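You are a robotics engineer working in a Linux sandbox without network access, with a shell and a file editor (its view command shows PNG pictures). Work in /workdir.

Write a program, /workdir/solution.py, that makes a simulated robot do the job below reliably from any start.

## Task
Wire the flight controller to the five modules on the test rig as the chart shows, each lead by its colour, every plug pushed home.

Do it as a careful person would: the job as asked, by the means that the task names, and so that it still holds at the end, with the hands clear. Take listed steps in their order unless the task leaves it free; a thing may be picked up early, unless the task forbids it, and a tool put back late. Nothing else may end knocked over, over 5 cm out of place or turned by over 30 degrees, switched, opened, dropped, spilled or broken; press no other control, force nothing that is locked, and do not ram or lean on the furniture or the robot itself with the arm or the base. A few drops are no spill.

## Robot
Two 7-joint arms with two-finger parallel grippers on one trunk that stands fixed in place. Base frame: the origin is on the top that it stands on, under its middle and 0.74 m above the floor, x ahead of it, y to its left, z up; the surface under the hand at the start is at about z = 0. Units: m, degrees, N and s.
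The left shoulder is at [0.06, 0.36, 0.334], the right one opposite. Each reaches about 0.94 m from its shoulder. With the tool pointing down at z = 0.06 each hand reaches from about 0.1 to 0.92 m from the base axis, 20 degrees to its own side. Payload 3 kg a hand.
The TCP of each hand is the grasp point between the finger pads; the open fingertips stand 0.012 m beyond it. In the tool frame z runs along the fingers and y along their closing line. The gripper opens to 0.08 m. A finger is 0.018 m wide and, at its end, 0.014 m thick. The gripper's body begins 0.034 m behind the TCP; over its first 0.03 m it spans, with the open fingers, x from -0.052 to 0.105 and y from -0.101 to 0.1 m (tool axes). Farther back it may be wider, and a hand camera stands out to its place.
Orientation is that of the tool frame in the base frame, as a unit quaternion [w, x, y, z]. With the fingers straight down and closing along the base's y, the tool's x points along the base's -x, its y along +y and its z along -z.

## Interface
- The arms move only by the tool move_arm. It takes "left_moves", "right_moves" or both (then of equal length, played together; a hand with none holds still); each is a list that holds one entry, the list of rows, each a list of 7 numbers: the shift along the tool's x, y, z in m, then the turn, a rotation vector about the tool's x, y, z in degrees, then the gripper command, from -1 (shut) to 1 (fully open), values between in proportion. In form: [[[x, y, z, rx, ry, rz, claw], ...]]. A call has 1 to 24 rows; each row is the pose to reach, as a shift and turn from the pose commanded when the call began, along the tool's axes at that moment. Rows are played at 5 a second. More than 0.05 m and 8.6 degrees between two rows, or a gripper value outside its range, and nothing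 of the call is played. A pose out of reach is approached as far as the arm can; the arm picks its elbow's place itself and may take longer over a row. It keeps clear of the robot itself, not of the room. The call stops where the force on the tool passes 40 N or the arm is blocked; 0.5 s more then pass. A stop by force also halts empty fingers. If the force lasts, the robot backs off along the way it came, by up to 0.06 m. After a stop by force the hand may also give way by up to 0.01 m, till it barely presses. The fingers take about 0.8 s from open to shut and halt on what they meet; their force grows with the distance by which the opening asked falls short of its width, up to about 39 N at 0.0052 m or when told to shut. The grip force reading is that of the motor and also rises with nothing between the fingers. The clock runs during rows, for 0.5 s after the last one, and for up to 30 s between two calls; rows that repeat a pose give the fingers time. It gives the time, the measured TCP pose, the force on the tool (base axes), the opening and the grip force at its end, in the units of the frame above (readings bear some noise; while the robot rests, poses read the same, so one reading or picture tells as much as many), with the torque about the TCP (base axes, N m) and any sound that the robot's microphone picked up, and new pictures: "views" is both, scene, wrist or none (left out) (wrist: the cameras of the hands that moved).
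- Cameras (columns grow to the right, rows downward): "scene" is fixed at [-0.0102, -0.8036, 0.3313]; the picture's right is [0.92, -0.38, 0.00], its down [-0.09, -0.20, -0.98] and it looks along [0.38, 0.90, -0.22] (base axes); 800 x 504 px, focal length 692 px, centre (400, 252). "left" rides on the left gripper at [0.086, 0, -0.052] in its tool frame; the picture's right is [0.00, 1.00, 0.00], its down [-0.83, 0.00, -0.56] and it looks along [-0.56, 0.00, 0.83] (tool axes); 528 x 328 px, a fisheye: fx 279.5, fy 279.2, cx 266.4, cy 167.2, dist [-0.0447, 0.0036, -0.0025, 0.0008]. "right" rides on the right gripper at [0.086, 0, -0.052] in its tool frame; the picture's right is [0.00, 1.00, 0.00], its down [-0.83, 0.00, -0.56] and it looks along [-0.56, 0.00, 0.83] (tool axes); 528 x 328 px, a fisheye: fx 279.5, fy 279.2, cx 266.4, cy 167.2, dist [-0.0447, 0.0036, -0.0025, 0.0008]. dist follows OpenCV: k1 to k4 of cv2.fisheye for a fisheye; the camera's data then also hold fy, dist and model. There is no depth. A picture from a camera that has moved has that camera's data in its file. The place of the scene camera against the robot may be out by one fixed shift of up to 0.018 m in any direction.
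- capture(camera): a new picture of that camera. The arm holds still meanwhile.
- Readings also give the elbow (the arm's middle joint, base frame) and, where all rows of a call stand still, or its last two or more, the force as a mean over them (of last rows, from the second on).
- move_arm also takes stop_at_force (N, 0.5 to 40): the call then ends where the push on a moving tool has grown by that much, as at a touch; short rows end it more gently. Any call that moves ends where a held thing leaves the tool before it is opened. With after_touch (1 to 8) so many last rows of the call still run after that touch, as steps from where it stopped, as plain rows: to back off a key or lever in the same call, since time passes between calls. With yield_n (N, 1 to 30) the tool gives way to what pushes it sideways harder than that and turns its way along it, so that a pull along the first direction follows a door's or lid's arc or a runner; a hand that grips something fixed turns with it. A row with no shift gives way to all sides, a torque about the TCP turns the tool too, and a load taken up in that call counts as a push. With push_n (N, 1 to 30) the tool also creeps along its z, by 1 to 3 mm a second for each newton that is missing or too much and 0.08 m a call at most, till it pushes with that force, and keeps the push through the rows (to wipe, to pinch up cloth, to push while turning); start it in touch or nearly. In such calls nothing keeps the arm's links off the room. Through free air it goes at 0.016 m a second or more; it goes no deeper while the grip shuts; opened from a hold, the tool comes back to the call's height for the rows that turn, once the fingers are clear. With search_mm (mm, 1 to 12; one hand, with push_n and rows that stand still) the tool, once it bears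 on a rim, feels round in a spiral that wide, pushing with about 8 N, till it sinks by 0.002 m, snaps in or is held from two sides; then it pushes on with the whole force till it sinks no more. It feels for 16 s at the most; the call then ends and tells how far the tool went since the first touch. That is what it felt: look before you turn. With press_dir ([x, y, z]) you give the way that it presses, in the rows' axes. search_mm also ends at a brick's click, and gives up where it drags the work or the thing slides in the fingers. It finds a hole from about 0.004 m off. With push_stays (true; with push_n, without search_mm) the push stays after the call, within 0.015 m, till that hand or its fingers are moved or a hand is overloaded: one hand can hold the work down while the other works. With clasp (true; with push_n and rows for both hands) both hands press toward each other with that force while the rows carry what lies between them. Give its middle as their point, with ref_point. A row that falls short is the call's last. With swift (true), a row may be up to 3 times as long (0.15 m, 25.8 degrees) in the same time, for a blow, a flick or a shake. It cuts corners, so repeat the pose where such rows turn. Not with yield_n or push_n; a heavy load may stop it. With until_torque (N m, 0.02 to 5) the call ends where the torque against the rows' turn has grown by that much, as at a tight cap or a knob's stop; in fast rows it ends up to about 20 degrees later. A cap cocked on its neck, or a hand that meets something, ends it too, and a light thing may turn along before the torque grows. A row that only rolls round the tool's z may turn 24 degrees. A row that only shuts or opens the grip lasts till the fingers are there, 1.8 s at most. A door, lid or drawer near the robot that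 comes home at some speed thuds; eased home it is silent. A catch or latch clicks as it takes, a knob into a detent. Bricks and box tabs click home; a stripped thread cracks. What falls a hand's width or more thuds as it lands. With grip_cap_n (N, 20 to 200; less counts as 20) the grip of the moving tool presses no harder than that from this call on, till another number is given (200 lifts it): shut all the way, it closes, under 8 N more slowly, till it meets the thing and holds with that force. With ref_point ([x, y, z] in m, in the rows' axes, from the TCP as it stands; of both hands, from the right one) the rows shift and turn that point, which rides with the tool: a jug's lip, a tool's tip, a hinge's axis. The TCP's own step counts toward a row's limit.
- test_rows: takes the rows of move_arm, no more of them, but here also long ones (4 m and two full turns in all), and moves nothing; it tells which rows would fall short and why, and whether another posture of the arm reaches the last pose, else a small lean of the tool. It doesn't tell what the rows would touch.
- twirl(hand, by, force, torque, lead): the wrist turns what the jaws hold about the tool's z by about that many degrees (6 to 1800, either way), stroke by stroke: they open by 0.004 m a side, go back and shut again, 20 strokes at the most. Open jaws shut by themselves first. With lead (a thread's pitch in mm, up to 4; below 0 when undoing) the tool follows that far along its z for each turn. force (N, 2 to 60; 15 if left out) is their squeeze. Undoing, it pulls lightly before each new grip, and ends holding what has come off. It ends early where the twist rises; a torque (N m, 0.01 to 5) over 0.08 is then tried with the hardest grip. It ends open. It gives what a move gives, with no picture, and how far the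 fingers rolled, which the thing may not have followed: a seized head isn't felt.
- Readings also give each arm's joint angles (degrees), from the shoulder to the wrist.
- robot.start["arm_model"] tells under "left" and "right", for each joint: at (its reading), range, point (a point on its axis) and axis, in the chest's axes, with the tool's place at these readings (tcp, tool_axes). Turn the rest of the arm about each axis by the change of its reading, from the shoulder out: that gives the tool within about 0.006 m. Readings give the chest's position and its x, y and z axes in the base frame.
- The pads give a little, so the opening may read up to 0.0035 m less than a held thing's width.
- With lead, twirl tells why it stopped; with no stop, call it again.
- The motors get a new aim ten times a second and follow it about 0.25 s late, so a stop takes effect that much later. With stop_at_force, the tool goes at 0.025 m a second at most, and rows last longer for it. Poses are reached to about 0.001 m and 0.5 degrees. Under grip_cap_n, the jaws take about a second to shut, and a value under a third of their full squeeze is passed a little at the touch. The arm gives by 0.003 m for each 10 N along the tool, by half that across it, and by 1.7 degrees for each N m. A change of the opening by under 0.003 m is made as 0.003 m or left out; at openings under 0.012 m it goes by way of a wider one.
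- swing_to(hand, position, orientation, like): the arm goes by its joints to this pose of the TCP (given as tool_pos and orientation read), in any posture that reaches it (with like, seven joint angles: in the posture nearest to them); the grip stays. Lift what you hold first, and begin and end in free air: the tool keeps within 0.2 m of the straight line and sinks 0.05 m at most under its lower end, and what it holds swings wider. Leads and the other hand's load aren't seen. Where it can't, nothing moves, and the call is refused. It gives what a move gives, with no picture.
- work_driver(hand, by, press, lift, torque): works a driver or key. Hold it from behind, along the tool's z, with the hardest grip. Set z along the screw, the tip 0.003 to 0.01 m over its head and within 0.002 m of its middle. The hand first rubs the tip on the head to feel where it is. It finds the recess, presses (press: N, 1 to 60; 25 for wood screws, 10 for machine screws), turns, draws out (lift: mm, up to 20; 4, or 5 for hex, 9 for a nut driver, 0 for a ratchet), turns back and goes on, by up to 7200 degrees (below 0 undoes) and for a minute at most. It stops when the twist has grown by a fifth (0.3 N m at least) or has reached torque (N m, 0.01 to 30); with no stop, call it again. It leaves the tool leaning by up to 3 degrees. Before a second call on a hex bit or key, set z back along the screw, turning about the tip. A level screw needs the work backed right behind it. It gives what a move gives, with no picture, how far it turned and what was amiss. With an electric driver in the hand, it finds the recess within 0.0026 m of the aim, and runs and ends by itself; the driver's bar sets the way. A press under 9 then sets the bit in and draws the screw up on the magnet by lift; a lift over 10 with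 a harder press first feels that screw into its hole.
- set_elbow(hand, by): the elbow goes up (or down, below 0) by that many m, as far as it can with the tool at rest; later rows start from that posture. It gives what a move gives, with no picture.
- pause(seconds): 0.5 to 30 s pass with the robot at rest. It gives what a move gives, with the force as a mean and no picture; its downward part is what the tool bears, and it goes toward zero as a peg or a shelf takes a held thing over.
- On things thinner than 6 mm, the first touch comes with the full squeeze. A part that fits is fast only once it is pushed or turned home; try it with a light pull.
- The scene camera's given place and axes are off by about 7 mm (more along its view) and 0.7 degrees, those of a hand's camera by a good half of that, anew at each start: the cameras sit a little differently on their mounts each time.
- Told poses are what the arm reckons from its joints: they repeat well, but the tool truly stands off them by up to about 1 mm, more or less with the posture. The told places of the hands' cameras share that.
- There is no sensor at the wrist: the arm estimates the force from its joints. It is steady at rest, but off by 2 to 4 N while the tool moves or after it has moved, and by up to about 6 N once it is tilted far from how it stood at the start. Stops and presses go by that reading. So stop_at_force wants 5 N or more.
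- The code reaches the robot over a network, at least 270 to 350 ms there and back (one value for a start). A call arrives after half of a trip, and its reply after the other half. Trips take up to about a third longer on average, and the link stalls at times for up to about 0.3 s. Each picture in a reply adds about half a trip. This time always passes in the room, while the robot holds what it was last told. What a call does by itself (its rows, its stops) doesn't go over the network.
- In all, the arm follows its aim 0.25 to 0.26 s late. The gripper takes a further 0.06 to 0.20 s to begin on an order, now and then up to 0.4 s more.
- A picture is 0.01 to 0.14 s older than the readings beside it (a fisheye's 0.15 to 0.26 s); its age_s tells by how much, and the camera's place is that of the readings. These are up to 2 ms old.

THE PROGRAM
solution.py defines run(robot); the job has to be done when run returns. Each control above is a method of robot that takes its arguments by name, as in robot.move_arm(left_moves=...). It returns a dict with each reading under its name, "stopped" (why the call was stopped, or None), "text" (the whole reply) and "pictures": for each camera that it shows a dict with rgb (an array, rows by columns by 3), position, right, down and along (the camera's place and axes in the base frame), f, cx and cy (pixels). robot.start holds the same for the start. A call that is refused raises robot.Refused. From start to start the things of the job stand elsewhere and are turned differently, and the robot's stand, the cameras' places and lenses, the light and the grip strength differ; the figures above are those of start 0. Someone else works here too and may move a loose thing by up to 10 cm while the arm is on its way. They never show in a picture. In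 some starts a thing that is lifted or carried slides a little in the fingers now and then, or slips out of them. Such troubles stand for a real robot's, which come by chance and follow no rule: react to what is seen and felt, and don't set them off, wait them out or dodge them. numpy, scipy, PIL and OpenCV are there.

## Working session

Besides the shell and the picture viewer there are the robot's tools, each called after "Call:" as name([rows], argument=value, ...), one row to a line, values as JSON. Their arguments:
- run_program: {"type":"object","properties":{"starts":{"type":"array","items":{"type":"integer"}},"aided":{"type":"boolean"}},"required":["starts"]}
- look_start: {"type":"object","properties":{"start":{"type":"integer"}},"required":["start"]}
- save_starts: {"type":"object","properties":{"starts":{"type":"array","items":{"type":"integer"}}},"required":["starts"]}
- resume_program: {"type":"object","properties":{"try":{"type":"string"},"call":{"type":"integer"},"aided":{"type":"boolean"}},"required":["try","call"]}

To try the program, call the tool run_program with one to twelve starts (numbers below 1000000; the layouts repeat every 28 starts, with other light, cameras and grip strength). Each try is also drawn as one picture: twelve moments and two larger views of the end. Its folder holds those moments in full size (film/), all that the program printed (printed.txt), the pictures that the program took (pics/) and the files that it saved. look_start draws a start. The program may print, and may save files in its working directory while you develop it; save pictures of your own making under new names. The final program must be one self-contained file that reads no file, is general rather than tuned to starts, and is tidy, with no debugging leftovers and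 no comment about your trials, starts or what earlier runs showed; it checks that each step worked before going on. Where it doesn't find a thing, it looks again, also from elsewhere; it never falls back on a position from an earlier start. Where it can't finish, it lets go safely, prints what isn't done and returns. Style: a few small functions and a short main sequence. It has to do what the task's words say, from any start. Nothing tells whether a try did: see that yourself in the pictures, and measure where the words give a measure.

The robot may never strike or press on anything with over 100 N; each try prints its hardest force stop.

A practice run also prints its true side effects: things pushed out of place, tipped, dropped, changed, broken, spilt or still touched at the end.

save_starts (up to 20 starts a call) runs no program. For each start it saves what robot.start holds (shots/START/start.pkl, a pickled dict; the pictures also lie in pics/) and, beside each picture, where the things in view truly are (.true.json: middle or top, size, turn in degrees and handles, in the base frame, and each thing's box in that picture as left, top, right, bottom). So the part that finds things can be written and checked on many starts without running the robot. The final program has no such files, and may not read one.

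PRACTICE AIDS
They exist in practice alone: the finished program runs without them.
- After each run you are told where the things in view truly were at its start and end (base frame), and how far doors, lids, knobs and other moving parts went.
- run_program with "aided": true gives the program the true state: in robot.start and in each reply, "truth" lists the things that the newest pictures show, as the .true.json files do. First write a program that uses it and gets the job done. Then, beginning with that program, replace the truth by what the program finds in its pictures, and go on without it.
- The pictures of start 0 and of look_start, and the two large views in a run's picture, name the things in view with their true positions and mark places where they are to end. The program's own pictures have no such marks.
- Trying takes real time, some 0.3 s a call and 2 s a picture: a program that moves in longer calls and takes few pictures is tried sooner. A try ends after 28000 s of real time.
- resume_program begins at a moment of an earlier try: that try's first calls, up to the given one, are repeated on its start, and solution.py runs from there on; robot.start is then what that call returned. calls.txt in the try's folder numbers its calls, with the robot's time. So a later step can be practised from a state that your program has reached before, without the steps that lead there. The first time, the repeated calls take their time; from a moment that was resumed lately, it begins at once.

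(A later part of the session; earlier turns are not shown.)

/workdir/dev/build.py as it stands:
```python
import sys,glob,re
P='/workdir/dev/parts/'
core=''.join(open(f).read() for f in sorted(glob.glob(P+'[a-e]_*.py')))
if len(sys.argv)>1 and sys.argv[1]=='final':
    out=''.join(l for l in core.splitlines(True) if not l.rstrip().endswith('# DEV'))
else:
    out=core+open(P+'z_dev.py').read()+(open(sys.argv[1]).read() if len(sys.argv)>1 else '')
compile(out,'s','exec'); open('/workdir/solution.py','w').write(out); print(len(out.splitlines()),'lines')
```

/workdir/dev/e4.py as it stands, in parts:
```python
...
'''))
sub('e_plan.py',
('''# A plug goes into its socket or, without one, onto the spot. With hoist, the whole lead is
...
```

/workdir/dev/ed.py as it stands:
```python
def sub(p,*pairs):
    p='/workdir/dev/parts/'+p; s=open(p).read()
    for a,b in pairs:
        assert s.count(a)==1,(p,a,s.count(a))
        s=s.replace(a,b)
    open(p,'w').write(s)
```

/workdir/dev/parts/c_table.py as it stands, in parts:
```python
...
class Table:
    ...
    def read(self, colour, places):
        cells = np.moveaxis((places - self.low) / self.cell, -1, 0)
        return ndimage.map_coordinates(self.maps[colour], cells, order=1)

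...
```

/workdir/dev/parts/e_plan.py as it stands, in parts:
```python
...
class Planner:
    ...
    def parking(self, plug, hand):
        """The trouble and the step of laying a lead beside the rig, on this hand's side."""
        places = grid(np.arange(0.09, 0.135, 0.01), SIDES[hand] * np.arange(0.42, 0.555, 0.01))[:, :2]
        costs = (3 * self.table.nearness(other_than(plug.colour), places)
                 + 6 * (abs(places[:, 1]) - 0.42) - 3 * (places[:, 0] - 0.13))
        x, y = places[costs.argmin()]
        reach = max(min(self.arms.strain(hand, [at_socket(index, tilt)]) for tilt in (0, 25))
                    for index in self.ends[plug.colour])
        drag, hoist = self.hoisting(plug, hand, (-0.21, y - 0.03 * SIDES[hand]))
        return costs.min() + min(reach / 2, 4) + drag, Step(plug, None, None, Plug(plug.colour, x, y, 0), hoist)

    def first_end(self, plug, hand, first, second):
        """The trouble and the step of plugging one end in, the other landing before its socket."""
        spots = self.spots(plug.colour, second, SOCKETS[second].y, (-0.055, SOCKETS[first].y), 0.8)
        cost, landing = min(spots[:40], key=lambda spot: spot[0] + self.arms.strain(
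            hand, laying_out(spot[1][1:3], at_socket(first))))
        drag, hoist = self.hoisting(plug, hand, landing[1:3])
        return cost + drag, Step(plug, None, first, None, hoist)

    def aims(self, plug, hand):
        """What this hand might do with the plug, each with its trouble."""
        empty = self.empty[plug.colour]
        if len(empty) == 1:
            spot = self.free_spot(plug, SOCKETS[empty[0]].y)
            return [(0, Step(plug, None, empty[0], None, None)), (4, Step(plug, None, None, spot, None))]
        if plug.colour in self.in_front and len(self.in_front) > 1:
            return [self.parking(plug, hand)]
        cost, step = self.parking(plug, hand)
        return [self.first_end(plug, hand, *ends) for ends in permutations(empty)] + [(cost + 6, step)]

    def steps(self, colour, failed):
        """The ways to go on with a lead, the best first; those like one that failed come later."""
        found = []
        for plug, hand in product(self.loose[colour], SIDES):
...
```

```bash
cd /workdir && cat dev/parts/c_table.py dev/parts/d_hand.py dev/parts/z_dev.py dev/tl.py dev/sv.py dev/lib.py
```

```text
# ---------------------------------------------------------------- plugs on the table

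Plug = namedtuple("Plug", "colour x y heading score z", defaults=(0.0, HALF_HEIGHT))

BODY = grid(np.linspace(-0.0115, 0.0115, 9), np.linspace(-0.0075, 0.0075, 6))
AROUND = np.vstack([grid(np.linspace(-0.012, 0.012, 9), (-0.0115, 0.0115)),
                    grid((-0.0155, 0.0155), (-0.008, -0.0065, 0.0065, 0.008))])
RELIEF = grid((-0.0155, -0.017, -0.0185), (-0.001, 0.001))
CORD = grid((-0.024, -0.027, -0.030), (-0.001, 0.001))


def laid(rows, points):
    """The points of a plug's frame on the table, for each row of x, y and heading."""
    rows = np.atleast_2d(rows)
    turned = np.exp(1j * np.radians(rows[:, 2:])) * (points[:, 0] + 1j * points[:, 1])
    return np.stack([rows[:, :1] + turned.real, rows[:, 1:2] + turned.imag], -1)


def other_than(colour):
    return [other for other in LEADS if other != colour]


class Table:
    """A map of the colours on the table, put together from views that look down."""

    def __init__(self, views, low, high, cell):
        self.low, self.cell = np.array(low), cell
        x, y = np.meshgrid(*(np.arange(a, b, cell) for a, b in zip(low, high)), indexing="ij")
        points = np.stack([x, y, np.full_like(x, HALF_HEIGHT)], -1)
        distance = np.array([np.where(view.sees(points), abs(y - view.camera[1, 3]), np.inf)
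                             for view in views])
        open_table = np.isfinite(distance.min(0)) & ((x < -0.012) | (abs(y) > RIG_END + 0.03))
        nearest = distance.argmin(0)
        self.maps = {colour: open_table * np.choose(
            nearest, [view.sample(view.mask(colour), points) for view in views])
            for colour in (*LEADS, "black")}

    def read(self, colour, places):
        cells = np.moveaxis((places - self.low) / self.cell, -1, 0)
        return ndimage.map_coordinates(self.maps[colour], cells, order=1)

    def likeness(self, colour, rows):
        def share(name, points):
            return self.read(name, laid(rows, points)).mean(1)
        return (share(colour, BODY) - 0.7 * share(colour, AROUND)
                + 0.25 * share("black", RELIEF) + 0.15 * share(colour, CORD))

    def plugs(self, colour):
        """The loose plugs of a colour, the clearest first."""
        filled = ndimage.uniform_filter(self.maps[colour], round(0.018 / self.cell))
        found = []
        for _ in range(5):
            peak = np.unravel_index(filled.argmax(), filled.shape)
            if filled[peak] < 0.5:
                break
            start = [*(self.low + np.array(peak) * self.cell), 0]
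            fits = [maximise(lambda rows: self.likeness(colour, rows), np.add(start, [0, 0, turn]),
                             [0.008, 0.008, 50], 200) for turn in (0, 90, 180, -90)]
            (x, y, heading), score = max(fits, key=lambda fit: fit[1])
            if score > 0.6 and all(np.hypot(x - p.x, y - p.y) > 0.015 for p in found):
                found.append(Plug(colour, x, y, (heading + 180) % 360 - 180, score))
            cv2.circle(filled, (int(peak[1]), int(peak[0])), round(0.016 / self.cell), 0, -1)
        return sorted(found, key=lambda plug: -plug.score)

    def clutter(self, plug, points, colours=LEADS):
        """The share of these points of the plug's frame that leads lie on."""
        places = laid(plug[1:4], points)[0]
        return np.max([self.read(colour, places) for colour in colours], 0).mean()

    def nearness(self, colours, places):
        """How closely these leads pass by the places; about 1 right on a cord."""
        taken = np.max([self.maps[colour] for colour in colours], 0) > 0.15
        near = ndimage.gaussian_filter(ndimage.maximum_filter(taken, 3) * 7.0, 0.02 / self.cell)
        return ndimage.map_coordinates(near, ((places - self.low) / self.cell).T, order=1)

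    def lies_on(self, upper, lower):
        """How many cells of one lead fill gaps in the other's cord, as where it lies across it."""
        cells = np.argwhere((self.maps[upper] > 0.7) & (self.maps[lower] < 0.2))
        lines = laid(grid((0,), (0,), np.arange(0, 180, 10)), grid((-21, -16, -11, 11, 16, 21), (0,)))
        probes = np.moveaxis(cells[:, None, None] + lines / 1000 / self.cell, -1, 0)
        cord = ndimage.map_coordinates(ndimage.maximum_filter(self.maps[lower], 3), probes, order=1)
        return (cord.min(2).max(1) > 0.05).sum()

    def cord(self, plug):
        """Places along the cord behind a plug, 4 mm apart, headed toward the plug."""
        ahead = grid(np.arange(-0.016, 0, 0.004), (-0.001, 0, 0.001))
        turns = np.arange(-20, 21, 4)
        row, trail = np.r_[laid(plug[1:4], grid((-0.018,), (0,)))[0, 0], plug.heading], []
        for _ in range(20):
            rows = row + np.outer(turns, [0, 0, 1])
            scores = self.read(plug.colour, laid(rows, ahead)).mean(1) - 0.003 * abs(turns)
            if scores.max() < 0.15:
                break
            row = rows[scores.argmax()]
            row[:2] = laid(row, grid((-0.004,), (0,)))[0, 0]
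            trail.append(Plug(plug.colour, *row))
        return trail


# ---------------------------------------------------------------- picking up and laying down

Grasp = namedtuple("Grasp", "hand tilt turn")
# A lead is lifted by one plug till the hand is over top; its other plug comes down at landing.
Hoist = namedtuple("Hoist", "top landing")

HAND_OUTLINE = np.vstack([grid((-0.052,), np.linspace(-0.04, 0.04, 5), (-0.034, -0.1)),
                          grid((-0.042, 0.042), (-0.07, 0.07), (-0.034, -0.1)),
                          grid((-0.033, 0.033), (-0.1, 0.1), (-0.034, -0.1)),
                          grid((0.105,), (-0.03, 0.03), (-0.05,)),
                          grid((-0.009, 0.009), (-0.032, 0.032), (0.012,))])
FINGER = grid(np.linspace(-0.012, 0.008, 11), np.linspace(0.013, 0.028, 8))
CARRY_Z = 0.075
HOIST_Z = 0.48


def beside_rig(x, y):
    return abs(y) > RIG_END + (0.03 if x > 0.04 else 0.1)


def grasp_pose(plug, grasp, gap=0.0015, along=0.0):
    """The hand's pose round a plug, with the fingertips this far above its underside."""
    sin, cos = np.sin(np.radians(grasp.tilt)), np.cos(np.radians(grasp.tilt))
    place = [along - 0.003 - 0.012 * sin, 0, 0.012 * cos + 0.009 * abs(sin) + gap - HALF_HEIGHT]
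    return pose([plug.x, plug.y, plug.z], plug.heading + grasp.turn) @ tool(place, 0, grasp.tilt)


def clear_of_rig(hand_pose, seated):
    """Whether the hand keeps off the modules and its fingers off the plugs in these sockets."""
    x, y, z = apply(hand_pose, HAND_OUTLINE).T
    on_rig = ((abs(y) < np.where(x < 0.07, RIG_END, 0.25)) & (z < 0.15)
              & (x > np.where(z > 0.065, 0.003, -0.005)))
    x, y, _ = apply(hand_pose, grid((-0.009, 0.009), np.linspace(-0.03, 0.03, 7), (0.006,))).T
    return not on_rig.any() and not any(((x > -0.03) & (abs(y - SOCKETS[index].y) < 0.012)).any()
                                        for index in seated)


def crowding(table, plug, along=0.0, inward=0.0):
    """How much of the place for each finger is taken by leads."""
    return np.array([table.clutter(plug, (FINGER + [along, -inward, 0]) * [1, side, 1])
                     for side in (1, -1)])


def covered(table, plug):
    return table.clutter(plug, BODY * 0.9, other_than(plug.colour)) > 0.04


def look_closely(arms, hand, plug):
    """Finds the plug again from right above it."""
    x = min(plug.x + 0.05, 0.09 if beside_rig(plug.x, plug.y) else 0.0)
    arms.take_turn(hand, x, plug.y)
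    view, = arms.look({hand: tool([x, plug.y, 0.15], 0, -22)})
    table = Table([view], (plug.x - 0.11, plug.y - 0.11), (plug.x + 0.11, plug.y + 0.11), 0.0008)
    near = [p for p in table.plugs(plug.colour) if np.hypot(p.x - plug.x, p.y - plug.y) < 0.012]
    note("close", table=table, plugs=near, plug=plug, views=[view])  # DEV
    if not near:
        raise Setback(f"the {plug.colour} plug is no longer where it was")
    return near[0], table


def above(hand_pose):
    """The same pose higher up: over the aerials near the rig, but low near the shoulders."""
    x, y, _ = hand_pose[:3, 3]
    return frame([x, y, np.interp(x, [-0.13, -0.08], [0.08, 0.16])], hand_pose[:3, :3])


def close_on(arms, hand, down, goal, opening):
    """Comes down with the fingers so far open, slides along to the goal and shuts them."""
    arms.openings[hand] = opening
    there = (arms.move({hand: above(down)})
             and arms.move({hand: frame([*down[:2, 3], 0.065], down[:3, :3])}, step=0.025, rest=1)
             and arms.move({hand: moved(down, [0, 0, 0.01])}, stop_at_force=12)
             and arms.move({hand: down}, step=0.003, stop_at_force=12)
             and (down is goal or arms.move({hand: goal}, step=0.004, stop_at_force=12)))
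    if not there:
        raise Setback("something was in the way of the fingers")
    arms.grip(hand, 0)


def holds_plug(arms, hand):
    return abs(arms.width(hand) - 0.0172) < 0.0013


def pick(arms, plug, grasp, table, seated):
    """Grips the plug by its sides, pushing aside a lead that lies on it; gives its frame in the hand."""
    crowded = crowding(table, plug).max() > 0.02
    gap, entry = 0.005 if crowded else 0.0015, 0.0
    down = goal = grasp_pose(plug, grasp, gap)
    if covered(table, plug):
        entries = [along for along in np.arange(-0.045, 0.04, 0.005)
                   if clear_of_rig(grasp_pose(plug, grasp, gap, along), seated)]
        entry = min(entries, key=lambda a: crowding(table, plug, a).sum() + abs(a), default=0.0)
        down = grasp_pose(plug, grasp, gap, entry)
    note("pick", grasp=grasp, gap=gap, entry=round(entry, 3), crowd=crowding(table, plug).round(2))  # DEV
    close_on(arms, grasp.hand, down, goal, (0.025 if crowded else 0.03) + 0.028 * abs(np.sin(np.radians(grasp.turn))))
    note("gripped", width=arms.width(grasp.hand), hand=grasp.hand, plug=plug, grasp=grasp)  # DEV
    if not holds_plug(arms, grasp.hand):
        raise Setback(f"the fingers did not close on the {plug.colour} plug's sides")
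    lying = pose([plug.x, plug.y, plug.z], plug.heading + grasp.turn)
    held = np.linalg.inv(arms.at(grasp.hand)) @ lying
    held[1, 3] = 0
    if entry < -0.004:
        arms.shift(grasp.hand, lying[:3, :3] @ [-0.03, 0, 0.002], step=0.005)
    return held


def off_rig(hand_pose, z):
    """The pose at another height, drawn back from the rig's face unless it is beside the rig."""
    x, y, _ = hand_pose[:3, 3]
    return frame([x if beside_rig(x, y) else min(x, -0.055), y, z], hand_pose[:3, :3])


def laying_out(landing, goal):
    """Poses that set a hanging plug down and draw its cord out toward the goal, so it falls flat."""
    x, y = off_rig(goal, 0)[:2, 3] - landing
    line = pose([*landing, 0], np.degrees(np.arctan2(y, x)))
    return [line @ frame([along, 0, z], goal[:3, :3])
            for along, z in ((0.06, HOIST_Z), (0.06, 0.42), (0.17, 0.36), (0.245, 0.29))]


def carry_path(start, goal, hoist=None):
    """Up and over the goal; with hoist, the whole lead is lifted and laid out again."""
    x, y = start[:2, 3]
    path = [frame([x, y, CARRY_Z], start[:3, :3])]
    if hoist:
        path += [off_rig(start, 0.12), frame([*hoist.top, HOIST_Z], start[:3, :3]),
                 *laying_out(hoist.landing, goal), off_rig(goal, 0.16)]
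    elif abs(start[0, 1]) > 0.2 or x > -0.055:
        path.append(frame([min(x, -0.12), y, CARRY_Z], start[:3, :3]))
    return path + [off_rig(goal, CARRY_Z)]


def carry(arms, hand, path):
    width = arms.width(hand)
    for goal in path:
        there = arms.move({hand: goal}, stop_at_force=12)
        if arms.width(hand) < width - 0.002:
            raise Setback("the lead slipped out of the fingers")
        if not there:
            raise Setback("the lead held the hand back")
    note("carried", hand=hand)  # DEV


def lay_down(arms, hand, goal, hoist=None):
    carry(arms, hand, carry_path(arms.at(hand), goal, hoist))
    arms.move({hand: moved(goal, [0, 0, 0.015])}, stop_at_force=8)
    arms.move({hand: goal}, step=0.002, stop_at_force=7)


def let_go(arms, hand):
    """Opens the fingers, lower down if they hold a lead in the air, and rises clear of the leads."""
    if arms.openings[hand] == 0:
        if arms.width(hand) > 0.002 and arms.at(hand)[2, 3] > 0.05:
            arms.move({hand: off_rig(arms.at(hand), 0.022)}, step=0.005, stop_at_force=8)
        arms.grip(hand, min(arms.width(hand) + 0.008, 0.08))
    x, y, z = arms.at(hand)[:3, 3]
    if z < 0.06:
        arms.move({hand: moved(arms.at(hand), [-0.008 * (x > -0.05), 0, 0.035])}, step=0.008)
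    top = off_rig(arms.at(hand), min(above(arms.at(hand))[2, 3], 0.13))
    for _ in range(4):
        if arms.move({hand: top}, stop_at_force=9) or not arms.reading["stopped"]:
            break
        top = off_rig(moved(top, [0.012, 0, 0]), top[2, 3])
    arms.move({hand: above(arms.at(hand))})


def cord_holds(table, plug, seated, spot):
    """Poses of a hand that pinches the plug's cord, pulls it out and lays it down; best first."""
    stretch = grid(np.linspace(-0.01, 0.01, 9), (-0.003, 0, 0.003))
    holds = []
    for (count, place), turn, tilt, way in product(enumerate(table.cord(plug)), (0, 20, -20, 40, -40),
                                                   (0, 15, -12), (0, 180)):
        out = pose([0, 0, 0], place.heading)[:3, :3] @ [-0.04, 0, 0.004]
        out[0] = min(out[0], -0.01)
        place = place._replace(heading=(place.heading + turn + way + 180) % 360 - 180)
        start = grasp_pose(place, Grasp(None, tilt, 0), 0.0007, 0.003)
        if count > 0 and abs(place.heading) < 110 and clear_of_rig(start, seated):
            cost = (4 * crowding(table, place, 0.002, 0.007).sum() + 0.02 * count
                    + 4 * table.clutter(place, stretch, other_than(plug.colour))
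                    + 0.005 * (abs(turn) + abs(tilt)) + 0.003 * way)
            yaw = 100 * np.sign(place.heading) - spot.heading if way else 0
            end = grasp_pose(spot, Grasp(None, tilt, yaw), 0.004, 0 if way else -0.022 - 0.004 * count)
            holds.append((cost, start, moved(start, out), end))
    return [hold[1:] for hold in sorted(holds, key=lambda hold: hold[0])]


def tow(arms, hand, start, out, end):
    close_on(arms, hand, start, start, 0.014)
    note("pinched", width=arms.width(hand), start=start[:3, 3], end=end[:3, 3])  # DEV
    if not 0.001 < arms.width(hand) < 0.0065:
        raise Setback("the fingers did not close on the cord")
    carry(arms, hand, [out])
    lay_down(arms, hand, end)


# ---------------------------------------------------------------- pushing a plug in

def fit_held(view, colour, expected):
    """A held plug's frame, from its black sleeve and its far top edge, or None."""
    mask = view.mask("pale" if colour == "white" else colour)
    value = view.rgb.max(2)
    arc = np.radians(np.linspace(-10, 190, 15))
    ring = np.stack([0 * arc, np.cos(arc), np.sin(arc)], 1)
    backs = grid((-HALF_LENGTH,), np.arange(-0.003, 0.003, 0.00015), np.arange(-0.009, 0.009, 0.00015))

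    def round_sleeve(image, radius):
        return view.sample(image, apply(expected, backs[:, None] + ring * (RELIEF_RADIUS + radius)))

    inside, outside = round_sleeve(value, -0.0005), round_sleeve(value, 0.0005)
    darkness = 1 - round_sleeve(value, -0.0009).mean(1) / (round_sleeve(value, 0.0012).mean(1) + 0.01)
    sleeves = (outside - inside).mean(1) * ramp(darkness, 0, 0.6) * round_sleeve(mask, 0.0015).mean(1)
    back = backs[sleeves.argmax()]

    plugs = [expected @ pose(back, 0, pitch) @ pose([HALF_LENGTH, 0, 0]) for pitch in np.arange(-24, 24, 0.2)]
    edge = grid((HALF_LENGTH,), np.linspace(-0.005, 0.005, 9), HALF_HEIGHT + np.array([-12, -4, 4, 12]) / 1e4)
    places = np.array([apply(plug, edge) for plug in plugs]).reshape(-1, 9, 4, 3)
    steps = [np.diff(view.sample(np.ascontiguousarray(channel), places[:, :, 1:3]))[..., 0].mean(1)
             for channel in cv2.split(view.rgb)]
    below, _, _, above = view.sample(mask, places).mean(1).T
    edges = np.linalg.norm(steps, axis=0) * below * (1 - above) ** 2
    note("held", back=back[1:] * 1000, pitch=edges.argmax() * 0.2 - 24, dark=darkness[sleeves.argmax()], sleeve=sleeves.max(), edge=edges.max(), views=[view], colour=colour, expected=expected)  # DEV
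    if darkness[sleeves.argmax()] < 0.3 or edges.max() < 0.03:
        return None
    return plugs[edges.argmax()]


def holding(held, place):
    """The hand's pose that puts the plug level with its tip at place."""
    return pose(np.subtract(place, [TIP, 0, 0])) @ np.linalg.inv(held)


def lean(held):
    return np.degrees(np.arcsin(held[2, 0]))


def sight(arms, hand, colour, index, held):
    """Sees plug and socket in one picture; gives the plug's frame in the hand and the hole."""
    seen = None
    for drop in (0.001, -0.001, 0.002):
        low = socket_place(index) - [0.017, 0, 0.00044 * lean(held) + drop]
        view, = arms.look({hand: holding(held, low)}, step=0.008)
        if not holds_plug(arms, hand):
            raise Setback("the plug slipped out of the fingers")
        seen = fit_held(view, colour, arms.at(hand) @ held)
        hole = find_socket(view, socket_place(index), 0.004)
        note("sight", hole=None if hole is None else (hole - socket_place(index)) * 1000, hand=hand, seen=seen)  # DEV
        if seen is not None:
            held = np.linalg.inv(arms.at(hand)) @ seen
            if not SOCKETS[index].tilt <= lean(held) < 36:
                raise Setback(f"the {colour} plug has turned in the fingers")
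            if hole is not None:
                return held, hole
    return held, socket_place(index)


def feel(arms, hand, index, held):
    """Touches the wall under the socket with the tip, to learn how far it stands out."""
    wall = socket_place(index) - [0, 0, 0.011]
    arms.move({hand: holding(held, wall - [0.014, 0, 0])}, step=0.005)
    touched = not arms.shift(hand, [0.023, 0, 0], step=0.001, stop_at_force=6)
    depth = apply(arms.at(hand) @ held, [TIP, 0, 0])[0]
    note("feel", touched=touched, depth=depth * 1000)  # DEV
    arms.shift(hand, [-0.012, 0, 0], step=0.004)
    if not touched or depth > 0.006:
        raise Setback("the plug has slid back in the fingers")
    return held @ pose([-depth, 0, 0])


def push(arms, hand, held, hole):
    """Lines the plug up and pushes it in step by step; tells whether it snapped home."""
    before = holding(held, hole - [0.003, 0, 0])
    arms.move({hand: holding(held, hole - [0.009, 0, 0])}, step=0.005)
    for _ in range(2):
        arms.move({hand: before}, step=0.003, rest=1)
        if np.linalg.norm((arms.at(hand) - before)[1:3, 3]) < 0.0004:
            break
    return press(arms, hand, held, 0.006)


def press(arms, hand, held, first):
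    """Pushes the plug on step by step; tells whether it snapped home."""
    free, latched = arms.force(hand), arms.latched
    for step in (first, *[0.0025] * 12):
        arms.shift(hand, [step, 0, 0], step=0.001)
        depth = apply(arms.at(hand) @ held, [TIP, 0, 0])[0]
        force = free[0] - arms.force(hand)[0]
        note("push", depth=depth * 1000, force=arms.force(hand) - free, snap=arms.latched > latched)  # DEV
        if arms.latched > latched:
            arms.shift(hand, [0.001, 0, 0])
            break
        if force > 34 or arms.reading["stopped"] or (force > 17 and depth < 0.002):
            break
    arms.shift(hand, [arms.force(hand)[0] * 0.0003, 0, 0], step=0.003)
    return arms.latched > latched


def plug_in(arms, hand, colour, index, held):
    for attempt, nudge in enumerate(((0, 0), (0, 0), (0, -1), (0, 1), (1, 0), (-1, 0))):
        seen, hole = sight(arms, hand, colour, index, held)
        if attempt or abs(apply(np.linalg.inv(held) @ seen, [TIP, 0, 0])[2]) > 0.002:
            seen, hole = sight(arms, hand, colour, index, feel(arms, hand, index, seen))
        held = seen
        if push(arms, hand, held, hole + np.array([0, *nudge]) * 0.0013):
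            arms.grip(hand, 0.025)
            return
        arms.shift(hand, [-0.018, 0, 0], step=0.003)
    raise Setback(f"the {colour} plug did not go into {SOCKETS[index].name}")




# DEVHOOKS
import pickle as _pk, os as _os
_LOG = []; _TXT = []; _ST = dict(n=0, arms=None)
_COL = dict(red=(255, 0, 0), yellow=(255, 255, 0), green=(0, 255, 0), blue=(60, 60, 255), white=(255, 255, 255), black=(0, 0, 0))
_print = print
def print(*a):
    _say('PRINT ' + ' '.join(map(str, a))); _print('[%d]' % _ST['n'], *a)
def _say(s):
    with open('notes.txt', 'a') as f: f.write('%3d %s\n' % (_ST['n'], s))
def _f(v):
    if isinstance(v, Plug): return '%s(%.0f,%.0f,%.0f s%.2f)' % (v.colour[0], v.x * 1e3, v.y * 1e3, v.heading, v.score)
    if isinstance(v, Step): return '%s %s %s%s' % (_f(v.plug), _f(v.grasp), v.socket if v.spot is None else '>%.0f,%.0f' % (v.spot.x * 1e3, v.spot.y * 1e3), ' ^%.0f,%.0f' % tuple(np.array(v.hoist[1]) * 1e3) if v.hoist else '')
    if isinstance(v, Grasp): return '%s/%d/%d' % (v.hand, v.tilt, v.turn)
    if isinstance(v, np.ndarray): return '[' + ' '.join('%.3g' % (round(x, 4)) for x in v.ravel()) + ']'
    if isinstance(v, (float, np.floating)): return '%.3g' % v
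    if isinstance(v, (list, tuple)): return '(' + ' '.join(map(_f, v)) + ')'
    if isinstance(v, dict): return ' '.join('%s:%s' % (k, _f(x)) for k, x in v.items())
    return str(v)
def _plain(v):
    if isinstance(v, View): return dict(hand=v.hand, camera=v.camera, pic=v.lens)
    if isinstance(v, (list, tuple)): return [_plain(x) for x in v]
    if isinstance(v, dict): return {k: _plain(x) for k, x in v.items()}
    return v
def note(tag, **k):
    arms = k.pop('arms', None); k.pop('table', None); A = _ST['arms']
    if 'hand' in k: k['at'] = A.at(k['hand'])
    if tag in ('gripped', 'survey', 'sight', 'carried'): k['J'] = ' | '.join(' '.join('%d' % a for a in A.reading[h + '_joint angles']) for h in ([k['hand']] if 'hand' in k else SIDES))
    if tag == 'survey': k['t'] = int(A.reading['clock'])
    with open('log.pkl', 'ab') as f: _pk.dump(dict(_plain(k), tag=tag, n=_ST['n'], truth=_ST.get('truth'), rig=A.rig), f)
    _say(tag + ' ' + _f({a: b for a, b in k.items() if a not in ('views', 'expected', 'rig', 'mounts', 'wiring', 'seen', 'at', 'hand')}))
class _Proxy:
    def __init__(s, r): s._r = r; s.start = r.start; s.Refused = r.Refused; _ST['aided'] = 'truth' in r.start
    def __getattr__(s, name):
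        def call(**k):
            d = getattr(s._r, name)(**k); _ST['n'] += 1
            if d.get('truth'): _ST['truth'] = d['truth']
            extra = [l[:150] for l in d['text'].split('\n') if l.startswith('heard') and 'snap' not in l or ('reach' in l or 'short' in l) and 'every row' not in l]
            if name != 'set_elbow' and (d.get('stopped') or extra): _say('   ! %s %s %s' % (name, d.get('stopped') or '', extra))
            return d
        return call
_run, _init, _move = run, Arms.__init__, Arms.move
def _init2(s, r): _init(s, r); _ST['arms'] = s
def _move2(s, goals, *a, **k):
    ok = _move(s, goals, *a, **k)
    if not ok: _say('   ! move missed ' + _f({h: (g[:3, 3], row_between(s.at(h), g), s.force(h)) for h, g in goals.items()}))
    return ok
Arms.__init__, Arms.move = _init2, _move2
def run(robot):
    _run(_Proxy(robot))
    _print('clock', _ST['arms'].reading['clock'], 'calls', _ST['n'])
import sys,re,glob
# usage: tl.py RUN [from to] : one line per cycle
d=glob.glob('/workdir/runs/'+sys.argv[1]+('*' if '_' not in sys.argv[1] else ''))[0]
a,b=(int(sys.argv[2]),int(sys.argv[3])) if len(sys.argv)>3 else (0,9999)
line='';nt=0;pu=[]
def flush():
    global line,nt,pu
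    if line: print(line+(' tests-%d'%nt if nt else ''))
    line='';nt=0
for l in open(d+'/notes.txt'):
    n=int(l.split()[0]); t=l.split(None,1)[1].strip()
    if not a<=n<=b: continue
    t=re.sub(r' s[\d.]+\)',')',t)
    if t.startswith('survey'):
        flush(); o=re.search(r'outs:\((.*?)\)',t).group(1).split(); line='%d %s L%s'%(n,''.join('.' if x=='None' else '#' for x in o),re.search(r'latched:(\S+)',t).group(1))
    elif t.startswith('options'): line+=' '+re.search(r'order:(\S+)',t).group(1)+' '+re.search(r'step:\((.*?)\) loose',t).group(1).replace(' False','').replace(' None',' -').replace(' True','~')
    elif t.startswith('pick'): line+=' '+re.search(r'grasp:(\S+)',t).group(1).replace('left','L').replace('right','R')+(' crowd'+re.search(r'crowd:(.*)',t).group(1) if '[0 0]' not in t else '')+(' e'+re.search(r'entry:(\S+)',t).group(1) if not re.search(r'entry:-?0 ',t) else '')
    elif t.startswith(('gripped','pinched')):
        w=float(re.search(r'width:(\S+)',t).group(1))*1e3
        if abs(w-17.1)>.5: line+=' %s%.1f'%(t[0],w)
    elif t.startswith('held'):
        m=re.search(r'back:\[(\S+) (\S+)\] pitch:(\S+)',t); 
        if max(abs(float(m.group(1))),abs(float(m.group(2))))>2.2 or abs(float(m.group(3)))>5: line+=' held(%s,%s,%s)'%m.groups()
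    elif t.startswith('sight') and 'None' in t: line+=' nohole'
    elif t.startswith('feel'): line+=' feel'+re.search(r'depth:(\S+)',t).group(1)
    elif t.startswith('push'):
        pu.append(t)
        if 'snap:True' in t: line+=' SNAP%d/%s'%(len(pu),re.search(r'force:\[(\S+)',t).group(1)); pu=[]
    elif t.startswith('! test_rows'): nt+=1
    elif t.startswith('! move missed'):
        m=re.search(r'missed (\w)\w+:\(\[(.*?)\] \[(.*?)\] \[(.*?)\]',t); g,w,f=([float(x) for x in m.group(i).split()] for i in (2,3,4))
        line+=' [%d>%d,%d,%d short%d F%d,%d,%d]'%(n,*[x*1e3 for x in g],1e3*sum(x*x for x in w[:3])**.5,*f)
    elif t.startswith('! move_arm'):
        if 'limit at' in t: line+=' !!'+re.search(r'limit at (\d+)',t).group(1)+'N'
        elif 'changed by' in t: line+=' !f'
        elif 'out of reach' in t: line+=' !reach('+(re.search(r': ([^:;]*); short',t) or re.search('(.)',t)).group(1)[-18:]+')'
        elif 'heard' not in t: line+=' !'+t[11:70]
        if 'heard' in t: line+=' '+re.search(r"heard[^']*",t).group(0)
    elif t.startswith('swing'): line+=' SWING'
    elif t.startswith('PRINT'): line+=' => '+t[6:].replace('Trying again: ','')[:34]
flush()
exec(open('/workdir/dev/lib.py').read())
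# usage: sv.py RUN [survey|close|both] [from to]
L=load(sys.argv[1]); kind=sys.argv[2]; a,b=(int(sys.argv[3]),int(sys.argv[4])) if len(sys.argv)>3 else (0,9999)
ims=[]
for i,l in enumerate(L):
    if not a<=l['n']<=b or l['tag']!=kind: continue
    V=[mkview(v) for v in l['views']]
    if kind=='survey':
        lo,hi,c=(-0.3,-0.5),(0.04,0.5),0.0013; T=Table(V,lo,hi,c); P=[Plug(*p) for p in L[i+1].get('loose',[])] if i+1<len(L) else []
        ims.append(label(outline(photo(V,lo,hi,c),T,P),l['n']))
    else:
        p=Plug(*l['plug']); lo,hi,c=(p.x-.07,p.y-.07),(p.x+.07,p.y+.07),0.0004; T=Table(V,lo,hi,c)
        ims.append(label(outline(photo(V,lo,hi,c),T,[Plug(*q) for q in l['plugs']]),l['n']))
C.save('/workdir/pics/a.png',C.tile(ims[:12],2 if kind=='survey' else 4))
import sys,glob,pickle,time; sys.path.insert(0,'/workdir/dev')
import common as C
for f in sorted(glob.glob('/workdir/dev/parts/[a-e]_*.py')): exec(compile(open(f).read(),f,'exec'))
NOTES=[]
def note(tag,**k): NOTES.append((tag,k))
np.set_printoptions(suppress=True,linewidth=200,precision=2)
def rundir(r): return glob.glob(f'/workdir/runs/{r}*')[0] if '_' not in r else '/workdir/runs/'+r
def load(r):
    L=[]
    with open(rundir(r)+'/log.pkl','rb') as f:
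        while True:
            try: L.append(pickle.load(f))
            except EOFError: return L
def mkview(d):
    v=View(d['hand'],d['pic']); v.camera=d['camera']; return v
COL=dict(red=(255,0,0),yellow=(255,255,0),green=(0,255,0),blue=(60,60,255),white=(255,255,255),black=(0,0,0))
def outline(im,T,plugs):
    for p in plugs:
        q=(laid(p[1:4],np.array([[.013,.009],[.023,0],[.013,-.009],[-.013,-.009],[-.013,.009]]))[0]-T.low)/T.cell
        cv2.polylines(im,[q[:,::-1].round().astype(np.int32)],True,(255,0,255),1)
    return im[::-1,::-1].copy()
def draw(T,plugs=()):
    im=np.full((*T.maps['red'].shape,3),110.)
    for c,m in T.maps.items(): im=im*(1-m[...,None])+m[...,None]*np.array(COL[c])
    return outline(im.astype(np.uint8).copy(),T,plugs)
def photo(views,low,high,cell,z=0.007):
    x,y=np.meshgrid(*(np.arange(a,b,cell) for a,b in zip(low,high)),indexing='ij'); P=np.stack([x,y,x*0+z],-1)
    near=np.argmin([abs(y-v.camera[1,3]) for v in views],0)
    return np.stack([np.choose(near,[v.sample(np.ascontiguousarray(v.rgb[...,c]),P) for v in views]) for c in range(3)],-1).__mul__(125).clip(0,255).astype(np.uint8)
def label(im,t): return cv2.putText(np.ascontiguousarray(im),str(t),(4,16),0,0.5,(255,0,255),1)
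def heldpic(v,T,k=4,mark=True):
    c=v.pixels(T[:3,3]).round().astype(int); o=c-45; o=o.clip(0,[437,237])
    im=cv2.resize((v.rgb[o[1]:o[1]+90,o[0]:o[0]+90]*140).clip(0,255).astype(np.uint8),None,fx=k,fy=k,interpolation=cv2.INTER_CUBIC)
    if mark:
        for pts,_ in EDGES:
            for q in v.pixels(apply(T,pts)): cv2.circle(im,tuple(((q-o+.5)*k-.5).round().astype(int).tolist()),1,(255,0,255),-1)
    return im[::-1,::-1].copy()
```

```bash
cd /workdir && cat dev/ed.py && python3 - <<'E'
import sys; sys.path.insert(0,'dev')
from ed import sub
sub('e_plan.py',('''        if plug.colour in self.in_front and len(self.in_front) > 1:
            return [self.parking(plug, hand)]
        cost, step = self.parking(plug, hand)
        return [self.first_end(plug, hand, *ends) for ends in permutations(empty)] + [(cost + 6, step)]
''','''        cost, step = self.parking(plug, hand)
        if plug.colour in self.in_front and len(self.in_front) > 1:
            return [(cost, step)]
        aims = [self.first_end(plug, hand, *ends) for ends in permutations(empty)]
        return aims + [(cost + 6, step)] * (plug.colour in self.in_front)
'''))
E
(python3 dev/t6.py 0 3 -v > /tmp/a.txt &  python3 dev/t6.py 16 21 -v > /tmp/b.txt; wait); cat /tmp/a.txt /tmp/b.txt
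```

```text
def sub(p,*pairs):
    p='/workdir/dev/parts/'+p; s=open(p).read()
    for a,b in pairs:
        assert s.count(a)==1,(p,a,s.count(a))
        s=s.replace(a,b)
    open(p,'w').write(s)
red Grasp(hand='left', tilt=4, turn=np.float64(-0.0)) None 0.6 29/47 31/47 29/47 29/47 44/27 36/-5 30/-5 31/-3 32/-2 38/-7 38/-7 40/-7
blue Grasp(hand='right', tilt=4, turn=np.float64(-0.0)) None 0.4 45/48 46/48 45/48 45/48 60/46 36/-5 30/-5 31/-3 32/-2 38/-7 38/-7 40/-7
green Grasp(hand='left', tilt=4, turn=np.float64(-0.0)) None 1.4 61/52 62/52 61/52 61/52 64/42 37/-23 31/-23 32/-15 34/-12 39/-15 40/-15 41/-15
yellow Grasp(hand='right', tilt=4, turn=np.float64(-0.0)) None 3.6 33/66 35/66 34/66 33/66 45/47 37/-23 31/-23 32/-15 34/-12 39/-15 40/-15 41/-15
white Grasp(hand='left', tilt=22, turn=np.float64(-0.0)) 8 0.5 42/77 44/77 42/77 41/77 47/63 43/-26 38/-26 44/-20 48/-18 52/68 53/68 55/65
white Grasp(hand='right', tilt=12, turn=np.float64(-0.0)) 6 1.0 34/-25 36/-25 35/-25 34/-24 31/49 35/45
yellow Grasp(hand='right', tilt=12, turn=np.int64(0)) 2 0.2 36/-16 39/-16 37/-16 37/-16 35/-28 42/-32 37/-32 41/-25 44/-21 44/61 44/61 47/57
yellow Grasp(hand='left', tilt=12, turn=np.float64(-0.0)) 7 0.9 42/-20 44/-20 42/-20 42/-19 47/62 49/59
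green Grasp(hand='left', tilt=12, turn=np.int64(0)) 5 0.1 36/-16 39/-16 37/-16 37/-16 35/-28 38/-40 33/-40 35/-29 37/-24 36/55 37/55 40/51
green Grasp(hand='right', tilt=12, turn=np.float64(-0.0)) 1 0.9 49/-17 51/-17 50/-17 50/-17 51/64 54/61
blue Grasp(hand='right', tilt=0, turn=np.int64(0)) 3 11.9 39/-7 41/-7 40/-7 39/-7 38/-7 61/124 58/124 51/115 45/107 43/54 43/54 46/51
blue Grasp(hand='right', tilt=25, turn=np.float64(-0.0)) 0 1.1 47/-29 49/-29 47/-29 47/-29 58/71 60/68
red Grasp(hand='left', tilt=12, turn=np.int64(0)) 9 1.2 35/-7 37/-7 36/-7 35/-7 34/-9 47/1 43/1 49/1 54/0 60/68 60/68 62/65
red Grasp(hand='right', tilt=0, turn=np.float64(-0.0)) 4 1.4 29/-29 31/-29 29/-29 29/-29 40/52 43/48
0 0.00 rL bR gL yR W8L22(-11,4) W6R Y2R(-11,-13) Y7L G5L(-12,22) G1R B3R0(-18,25)!10.6$12 B0R25 R9L(-18,-1) R4R0 5s
blue Grasp(hand='right', tilt=4, turn=np.float64(12.0)) None 2.7 62/86 62/86 62/86 61/86 65/83 36/-18 31/-18 32/-12 33/-10 39/-13 39/-13 40/-13
red Grasp(hand='left', tilt=4, turn=np.float64(-0.0)) None 0.4 35/63 36/63 35/63 34/63 47/44 36/10 30/10 31/6 32/5 37/-1 38/-1 39/-1
white Grasp(hand='left', tilt=4, turn=np.float64(3.0)) None 1.1 45/58 46/58 45/58 45/58 53/46 36/-10 30/-10 31/-6 33/-5 38/-9 38/-9 40/-9
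yellow Grasp(hand='left', tilt=4, turn=np.float64(-0.0)) None 1.3 45/56 46/56 45/56 45/56 64/49 37/-25 31/-25 32/-17 34/-13 40/-16 40/-16 41/-16
green Grasp(hand='left', tilt=12, turn=np.float64(-12.0)) 5 3.5 65/81 66/81 66/81 65/81 64/79 40/-32 35/-32 38/-24 41/-20 41/58 41/58 44/55
green Grasp(hand='right', tilt=12, turn=np.float64(-0.0)) 1 0.9 45/-19 46/-19 45/-19 45/-19 47/62 49/59
yellow Grasp(hand='left', tilt=12, turn=np.int64(0)) 7 0.5 37/-17 39/-17 37/-17 37/-17 35/-30 46/-24 42/-24 47/-19 51/-17 51/64 51/64 54/61
yellow Grasp(hand='right', tilt=12, turn=np.float64(-0.0)) 2 0.9 35/-25 37/-25 35/-25 35/-24 40/58 43/54
white Grasp(hand='left', tilt=22, turn=np.int64(0)) 8 1.6 32/-11 36/-11 34/-11 33/-11 31/-17 42/6 38/6 44/5 49/4 57/70 57/70 59/67
white Grasp(hand='right', tilt=0, turn=np.float64(-0.0)) 6 1.4 29/-29 31/-29 30/-29 30/-29 30/40 34/36
blue Grasp(hand='right', tilt=0, turn=np.int64(0)) 3 10.3 40/-12 42/-12 40/-12 40/-12 38/-19 58/123 54/123 47/112 41/104 39/51 39/51 42/47
blue Grasp(hand='right', tilt=25, turn=np.float64(-0.0)) 0 1.1 43/-31 44/-31 43/-31 43/-31 53/69 55/66
red Grasp(hand='left', tilt=12, turn=np.int64(0)) 9 2.9 35/-1 37/-1 35/-1 35/-1 34/6 49/1 45/1 52/1 57/0 65/69 65/69 67/67
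red Grasp(hand='right', tilt=0, turn=np.float64(-0.0)) 4 2.2 27/-29 28/-29 27/-29 27/-29 36/48 39/44
3 -0.05 bR rL wL yL G5L(-12,22) G1R Y7L(-11,10) Y2R W8L22(-20,4) W6R0 B3R0(-18,25)!9.0$10 B0R25 R9L(-18,0) R4R0 5s
blue Grasp(hand='right', tilt=4, turn=np.float64(-0.0)) None 0.1 58/70 59/70 59/70 58/70 63/59 40/-30 35/-30 38/-22 40/-19 46/-21 47/-21 48/-21
green Grasp(hand='right', tilt=-10, turn=np.float64(-0.0)) None 0.9 29/-25 31/-25 29/-25 29/-25 50/-7 46/-35 42/-35 45/-27 48/-24 54/-25 54/-25 55/-25
red Grasp(hand='right', tilt=4, turn=np.float64(-0.0)) None 1.3 42/33 44/33 43/33 42/33 56/20 45/-46 41/-46 44/-36 47/-32 52/-32 52/-32 53/-32
white Grasp(hand='left', tilt=4, turn=np.float64(-0.0)) None 1.5 56/72 57/72 56/72 56/72 61/61 38/29 33/29 35/20 38/17 43/8 43/8 45/8
yellow Grasp(hand='left', tilt=12, turn=np.float64(-0.0)) 7 2.0 60/81 61/81 60/81 60/81 64/77 53/-18 49/-18 56/-15 60/-13 61/64 62/64 64/61
yellow Grasp(hand='right', tilt=12, turn=np.float64(-0.0)) 2 1.1 30/-39 32/-39 31/-39 31/-39 36/46 39/43
green Grasp(hand='right', tilt=12, turn=np.int64(0)) 1 0.2 47/-29 48/-29 47/-29 47/-29 41/-45 38/-13 34/-13 37/-10 41/-8 42/52 42/52 45/49
green Grasp(hand='left', tilt=12, turn=np.float64(-0.0)) 5 1.1 45/-32 46/-32 45/-32 45/-32 51/59 54/56
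white Grasp(hand='left', tilt=25, turn=np.float64(-0.0)) 8 9.4 22/-155 24/-155 22/-155 22/-155 55/-165 47/2 44/2 51/2 56/1 67/69 67/69 69/67
white Grasp(hand='right', tilt=0, turn=np.float64(-0.0)) 6 2.5 26/-40 28/-40 26/-40 26/-40 30/25 34/22
blue Grasp(hand='right', tilt=0, turn=np.int64(0)) 3 3.0 48/-20 49/-20 48/-20 48/-20 42/-31 52/110 49/110 43/97 39/88 36/39 36/39 40/36
blue Grasp(hand='right', tilt=25, turn=np.float64(-0.0)) 0 1.2 36/-44 38/-44 36/-44 36/-44 47/61 50/58
red Grasp(hand='right', tilt=0, turn=np.int64(0)) 4 4.4 53/-31 55/-31 54/-31 53/-31 47/-47 42/-105 37/-105 32/-85 29/-72 34/34 34/34 37/32
red Grasp(hand='right', tilt=0, turn=np.float64(-0.0)) 9 2.8 25/45 28/45 26/45 25/45 27/-10 31/-9
16 -0.14 bR gR-10 rR wL Y7L(-12,10) Y2R G1R(-20,-3) G5L W8L25(-20,6)!4.9$9 W6R0 B3R0(-21,25)!2.3 B0R25 R4R0(-11,-40)$4 R9R0!1.8 5s
blue Grasp(hand='right', tilt=-10, turn=np.float64(-0.0)) None 0.6 56/93 57/93 56/93 56/93 57/85 44/-26 39/-26 43/-20 46/-17 52/-19 51/-19 52/-19
white Grasp(hand='right', tilt=4, turn=np.float64(-0.0)) None 0.6 36/58 38/58 37/58 36/58 48/41 43/-40 38/-40 41/-31 44/-26 49/-27 49/-27 51/-27
red Grasp(hand='right', tilt=4, turn=np.float64(-0.0)) None 1.3 42/41 43/41 42/41 42/41 54/28 46/-46 41/-46 44/-37 47/-32 52/-32 52/-32 53/-32
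yellow Grasp(hand='left', tilt=14, turn=np.float64(-0.0)) None 1.7 65/67 66/67 66/67 65/67 62/58 35/33 30/33 32/23 34/18 40/9 40/9 42/9
green Grasp(hand='right', tilt=0, turn=np.float64(-0.0)) 5 6.2 22/-44 25/-44 22/-44 22/-44 42/-20 48/108 44/108 38/93 35/82 31/30 32/30 35/27
green Grasp(hand='right', tilt=12, turn=np.float64(-0.0)) 1 1.2 32/-42 34/-42 32/-42 32/-42 42/52 45/49
yellow Grasp(hand='left', tilt=12, turn=np.int64(0)) 7 0.5 40/9 42/9 41/9 40/9 37/25 47/-2 43/-2 49/-1 54/-1 62/64 62/64 64/61
yellow Grasp(hand='right', tilt=0, turn=np.float64(-0.0)) 2 1.2 32/-33 34/-33 32/-33 32/-33 39/42 42/39
white Grasp(hand='right', tilt=0, turn=np.int64(0)) 6 3.6 51/-27 52/-27 51/-27 50/-27 45/-40 40/-73 35/-73 33/-55 33/-45 29/24 30/24 34/22
white Grasp(hand='left', tilt=25, turn=np.float64(-0.0)) 8 4.2 67/-18 68/-18 67/-18 67/-18 67/69 69/67
blue Grasp(hand='right', tilt=0, turn=np.int64(0)) 3 2.9 48/-20 49/-20 48/-20 48/-20 42/-31 52/110 48/110 43/97 39/88 36/38 36/38 40/36
blue Grasp(hand='right', tilt=25, turn=np.float64(-0.0)) 0 1.2 35/-44 38/-44 36/-44 36/-44 47/61 50/58
red Grasp(hand='right', tilt=0, turn=np.int64(0)) 4 4.4 54/-32 55/-32 54/-32 53/-32 47/-47 42/-105 37/-105 32/-86 29/-73 33/34 34/34 37/31
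red Grasp(hand='right', tilt=0, turn=np.float64(-0.0)) 9 2.8 26/45 28/45 26/45 25/44 27/-10 31/-9
21 -0.14 bR-10 wR rR yL14 G5R0(-21,18)!5.5$6 G1R Y7L(-20,14) Y2R0 W6R0(-14,-28) W8L25!3.1$4 B3R0(-21,25)!2.3 B0R25 R4R0(-11,-40)$4 R9R0!1.8 5s
```

```bash
cd /workdir && python3 - <<'E'
import sys; sys.path.insert(0,'dev')
from ed import sub
sub('e_plan.py',('np.arange(0.42, 0.555, 0.01)','np.arange(0.44, 0.565, 0.01)'),('(abs(places[:, 1]) - 0.42)','(abs(places[:, 1]) - 0.44)'))
E
(python3 dev/t6.py $(seq 0 13) > /tmp/a.txt &  python3 dev/t6.py $(seq 14 27) > /tmp/b.txt; wait); cat /tmp/a.txt /tmp/b.txt
```

```text
0 0.00 rL bR gL yR W8L22(-11,4) W6R Y2R(-11,-13) Y7L G5L(-12,22) G1R B0R25(-18,-1) B3L0 R9L(-18,-1) R4R0 5s
1 -0.05 gR-20 rR bL-10 yL W8L22(-14,2) W6R Y7L(-15,10) Y2R G1R(-20,-3) G5L B3L(-17,29) B0R25 R9R0(-18,-3) R4R0 5s
2 -0.10 rR bL wL gR-20 Y7L(-14,10) Y2R G1R(-20,-3) G5L W8L22(-20,6) W6R0 B3L(-17,29) B0R25 R9R0(-18,-1)$4 R4R0!2.8 5s
3 -0.05 bR rL wL yL G5L(-12,22) G1R Y7L(-11,10) Y2R W8L22(-20,4) W6R0 B0R25(-18,0) B3L R9L22(-18,0) R4R0 5s
4 -0.07 bL-20 rR yL wR G5L22(-17,20) G1R Y7L(-21,10) Y2R W6R0(-14,-28) W8L22 B3L(-17,29) B0R25 R9R0(-18,-3) R4R0!1.9 5s
5 -0.05 bR rR wL yL G5L(-17,20) G1R Y7L(-21,10) Y2R W8L22(-20,2) W6R0 B0R25(-20,0) B3L R4R(-14,-26) R9L25 5s
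6 -0.04 bL-10 gR-20 wR14 rL Y7L(-15,10) Y2R G1R(-20,-3) G5L W6R(-14,-28) W8L22 B3L(-17,29) B0R25 R9L22(-18,0) R4R0 4s
7 -0.14 bR rR wR-10 yL G1R(-17,-3) G5L Y7L(-20,14) Y2R0 W6R0(-14,-28) W8L25!3.1$4 B0R25(-20,2) B3L R4R0(-11,-40)$4 R9R0!1.8 5s
8 0.05 bL-20 gL rR yR-10 W6R(-15,-28) W8L22 Y2R(-11,-13) Y7L G5L(-12,22) G1R B3L(-11,31) B0R25 R4R(-15,-26) R9L 5s
9 -0.05 gR-20 rR bL-20 wL Y7L(-15,10) Y2R G1R(-20,-3) G5L W8L22(-20,2) W6R0 B3L(-17,29) B0R25 R4R(-14,-26) R9L25 5s
10 -0.05 bR25$4 gR-10 rL yL W8L22(-14,2) W6R Y7L(-15,10) Y2R G1R(-20,-3) G5L B0R25(-20,0) B3L R9L25(-18,0) R4R0 5s
11 -0.05 gR-20 bL-10 rR yL W8L22(-14,2) W6R Y7L(-15,10) Y2R G1R(-20,-3) G5L B3L(-17,29) B0R25 R9R0(-18,-3) R4R0 5s
12 -0.06 bL-20 gR-20 rR wL Y7L(-15,10) Y2R G1R(-20,-3) G5L W8L22(-20,2) W6R0 B3L(-17,29) B0R25 R9R0(-18,-3) R4R0!1.6 5s
13 -0.09 bR wL rR gR-20 Y7L(-15,10) Y2R G1R(-20,-3) G5L W8L22(-20,6) W6R0 B0R25(-20,0) B3L R9R0(-18,-1)$4 R4R0!2.5 4s
14 -0.05 bR gR-20 rL wL Y7L(-15,10) Y2R G1R(-20,-3) G5L W8L22(-20,2) W6R0 B0R25(-20,0) B3L R9L25(-18,0) R4R0 5s
15 -0.05 bL-20 gR-10 rR wL14 Y7L(-15,10) Y2R G1R(-20,-3) G5L W8L22(-20,2) W6R0 B3L(-17,29) B0R25 R9R0(-18,-3) R4R0 5s
16 -0.14 bR gR-10 rR wL Y7L(-12,10) Y2R G1R(-20,-3) G5L W8L25(-20,6)!2.8$5 W6R0 B0R25(-20,2) B3L R4R0(-11,-40)$4 R9R0!1.8 5s
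17 -0.05 rR bR wL gL Y7L(-15,10) Y2R G5L(-17,20) G1R W8L22(-20,2) W6R0 B0R25(-20,0) B3L R4R(-14,-26) R9L25 5s
18 -0.10 gR bL rR wL Y7L(-14,10) Y2R G1R(-20,-3) G5L W8L22(-20,6) W6R0 B3L(-17,29) B0R25 R9R0(-18,-1)$4 R4R0!2.9$4 5s
19 -0.05 bL-10 gR-10 rR wL Y7L(-15,10) Y2R G1R(-20,-3) G5L W8L22(-20,2) W6R0 B3L(-17,29) B0R25 R4R(-14,-26) R9L25 5s
20 -0.07 bL!2.3 gR-20 rR wL Y7L(-15,10) Y2R G1R(-20,-3) G5L W8L22(-20,4) W6R0 B3L(-17,29) B0R25 R9R0(-18,-3) R4R0!2.1 5s
21 -0.14 bR-10 gR-20 wR rR Y7L22(-12,10) Y2R G1R(-20,-3) G5L W6R0(-14,-28) W8L25!3.1$4 B0R25(-20,2) B3L R4R0(-11,-40)$4 R9R0!1.8 5s
22 0.06 gR-20 bL-20 rL-10 wR Y7L0(-15,10) Y2R G1R(-18,-9) G5L W6R(-15,-28) W8L22 B3L0(-11,31) B0R25 R9L(-20,-1) R4R 5s
23 0.05 bL-10 gR rR wL Y7L(-15,10) Y2R G1R(-18,-9) G5L W8L22(-20,0) W6R B3L(-11,31) B0R25 R4R(-15,-26) R9L 5s
24 -0.05 bL-10 rR gL yL W8L22(-14,2) W6R Y7L(-15,10) Y2R G5L(-17,20) G1R B3L(-17,29) B0R25 R4R(-14,-26) R9L25 5s
25 -0.10 gR-10 rR bL-10 wL Y7L(-14,10) Y2R G1R(-20,-3) G5L W8L22(-20,6) W6R0 B3L(-17,29) B0R25 R9R0(-18,-1)$4 R4R0!3.0$4 5s
26 -0.05 gR-20 rR bR wL Y7L(-15,10) Y2R G1R(-20,-3) G5L W8L22(-20,2) W6R0 B0R25(-20,0) B3L R9R0(-18,-3) R4R0 5s
27 -0.03 bL-10 gR-20 rR yL W8L22(-15,2) W6R Y7L(-15,10) Y2R G1R(-20,-3) G5L B3L(-17,29) B0R25 R4R(-14,-26) R9L22 4s
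```

```bash
cd /workdir && python3 - <<'E'
s=open('dev/tl.py').read()
a=s.index("    elif t.startswith('options')"); b=s.index("    elif t.startswith('pick')")
s=s[:a]+"""    elif t.startswith('options'):
        m=re.search(r'best:\\(\\((\\S+) ',t); line+=' $'+(m.group(1) if m else 'none')
    elif t.startswith('step'): line+=' '+t[10:].replace('left','L').replace('right','R')
    elif t.startswith('refused'): line+=' REFUSED'
"""+s[b:]
s=s.replace("""line+=' '+re.search(r'grasp:(\\S+)',t).group(1).replace('left','L').replace('right','R')+(' crowd'""","""line+=(' crowd'""")
open('dev/tl.py','w').write(s)
s=open('dev/sv.py').read().replace("(-0.3,-0.5),(0.04,0.5),0.0013","(-0.34,-0.64),(0.22,0.64),0.0017")
open('dev/sv.py','w').write(s)
E
python3 dev/build.py
```

```text
1179 lines
```

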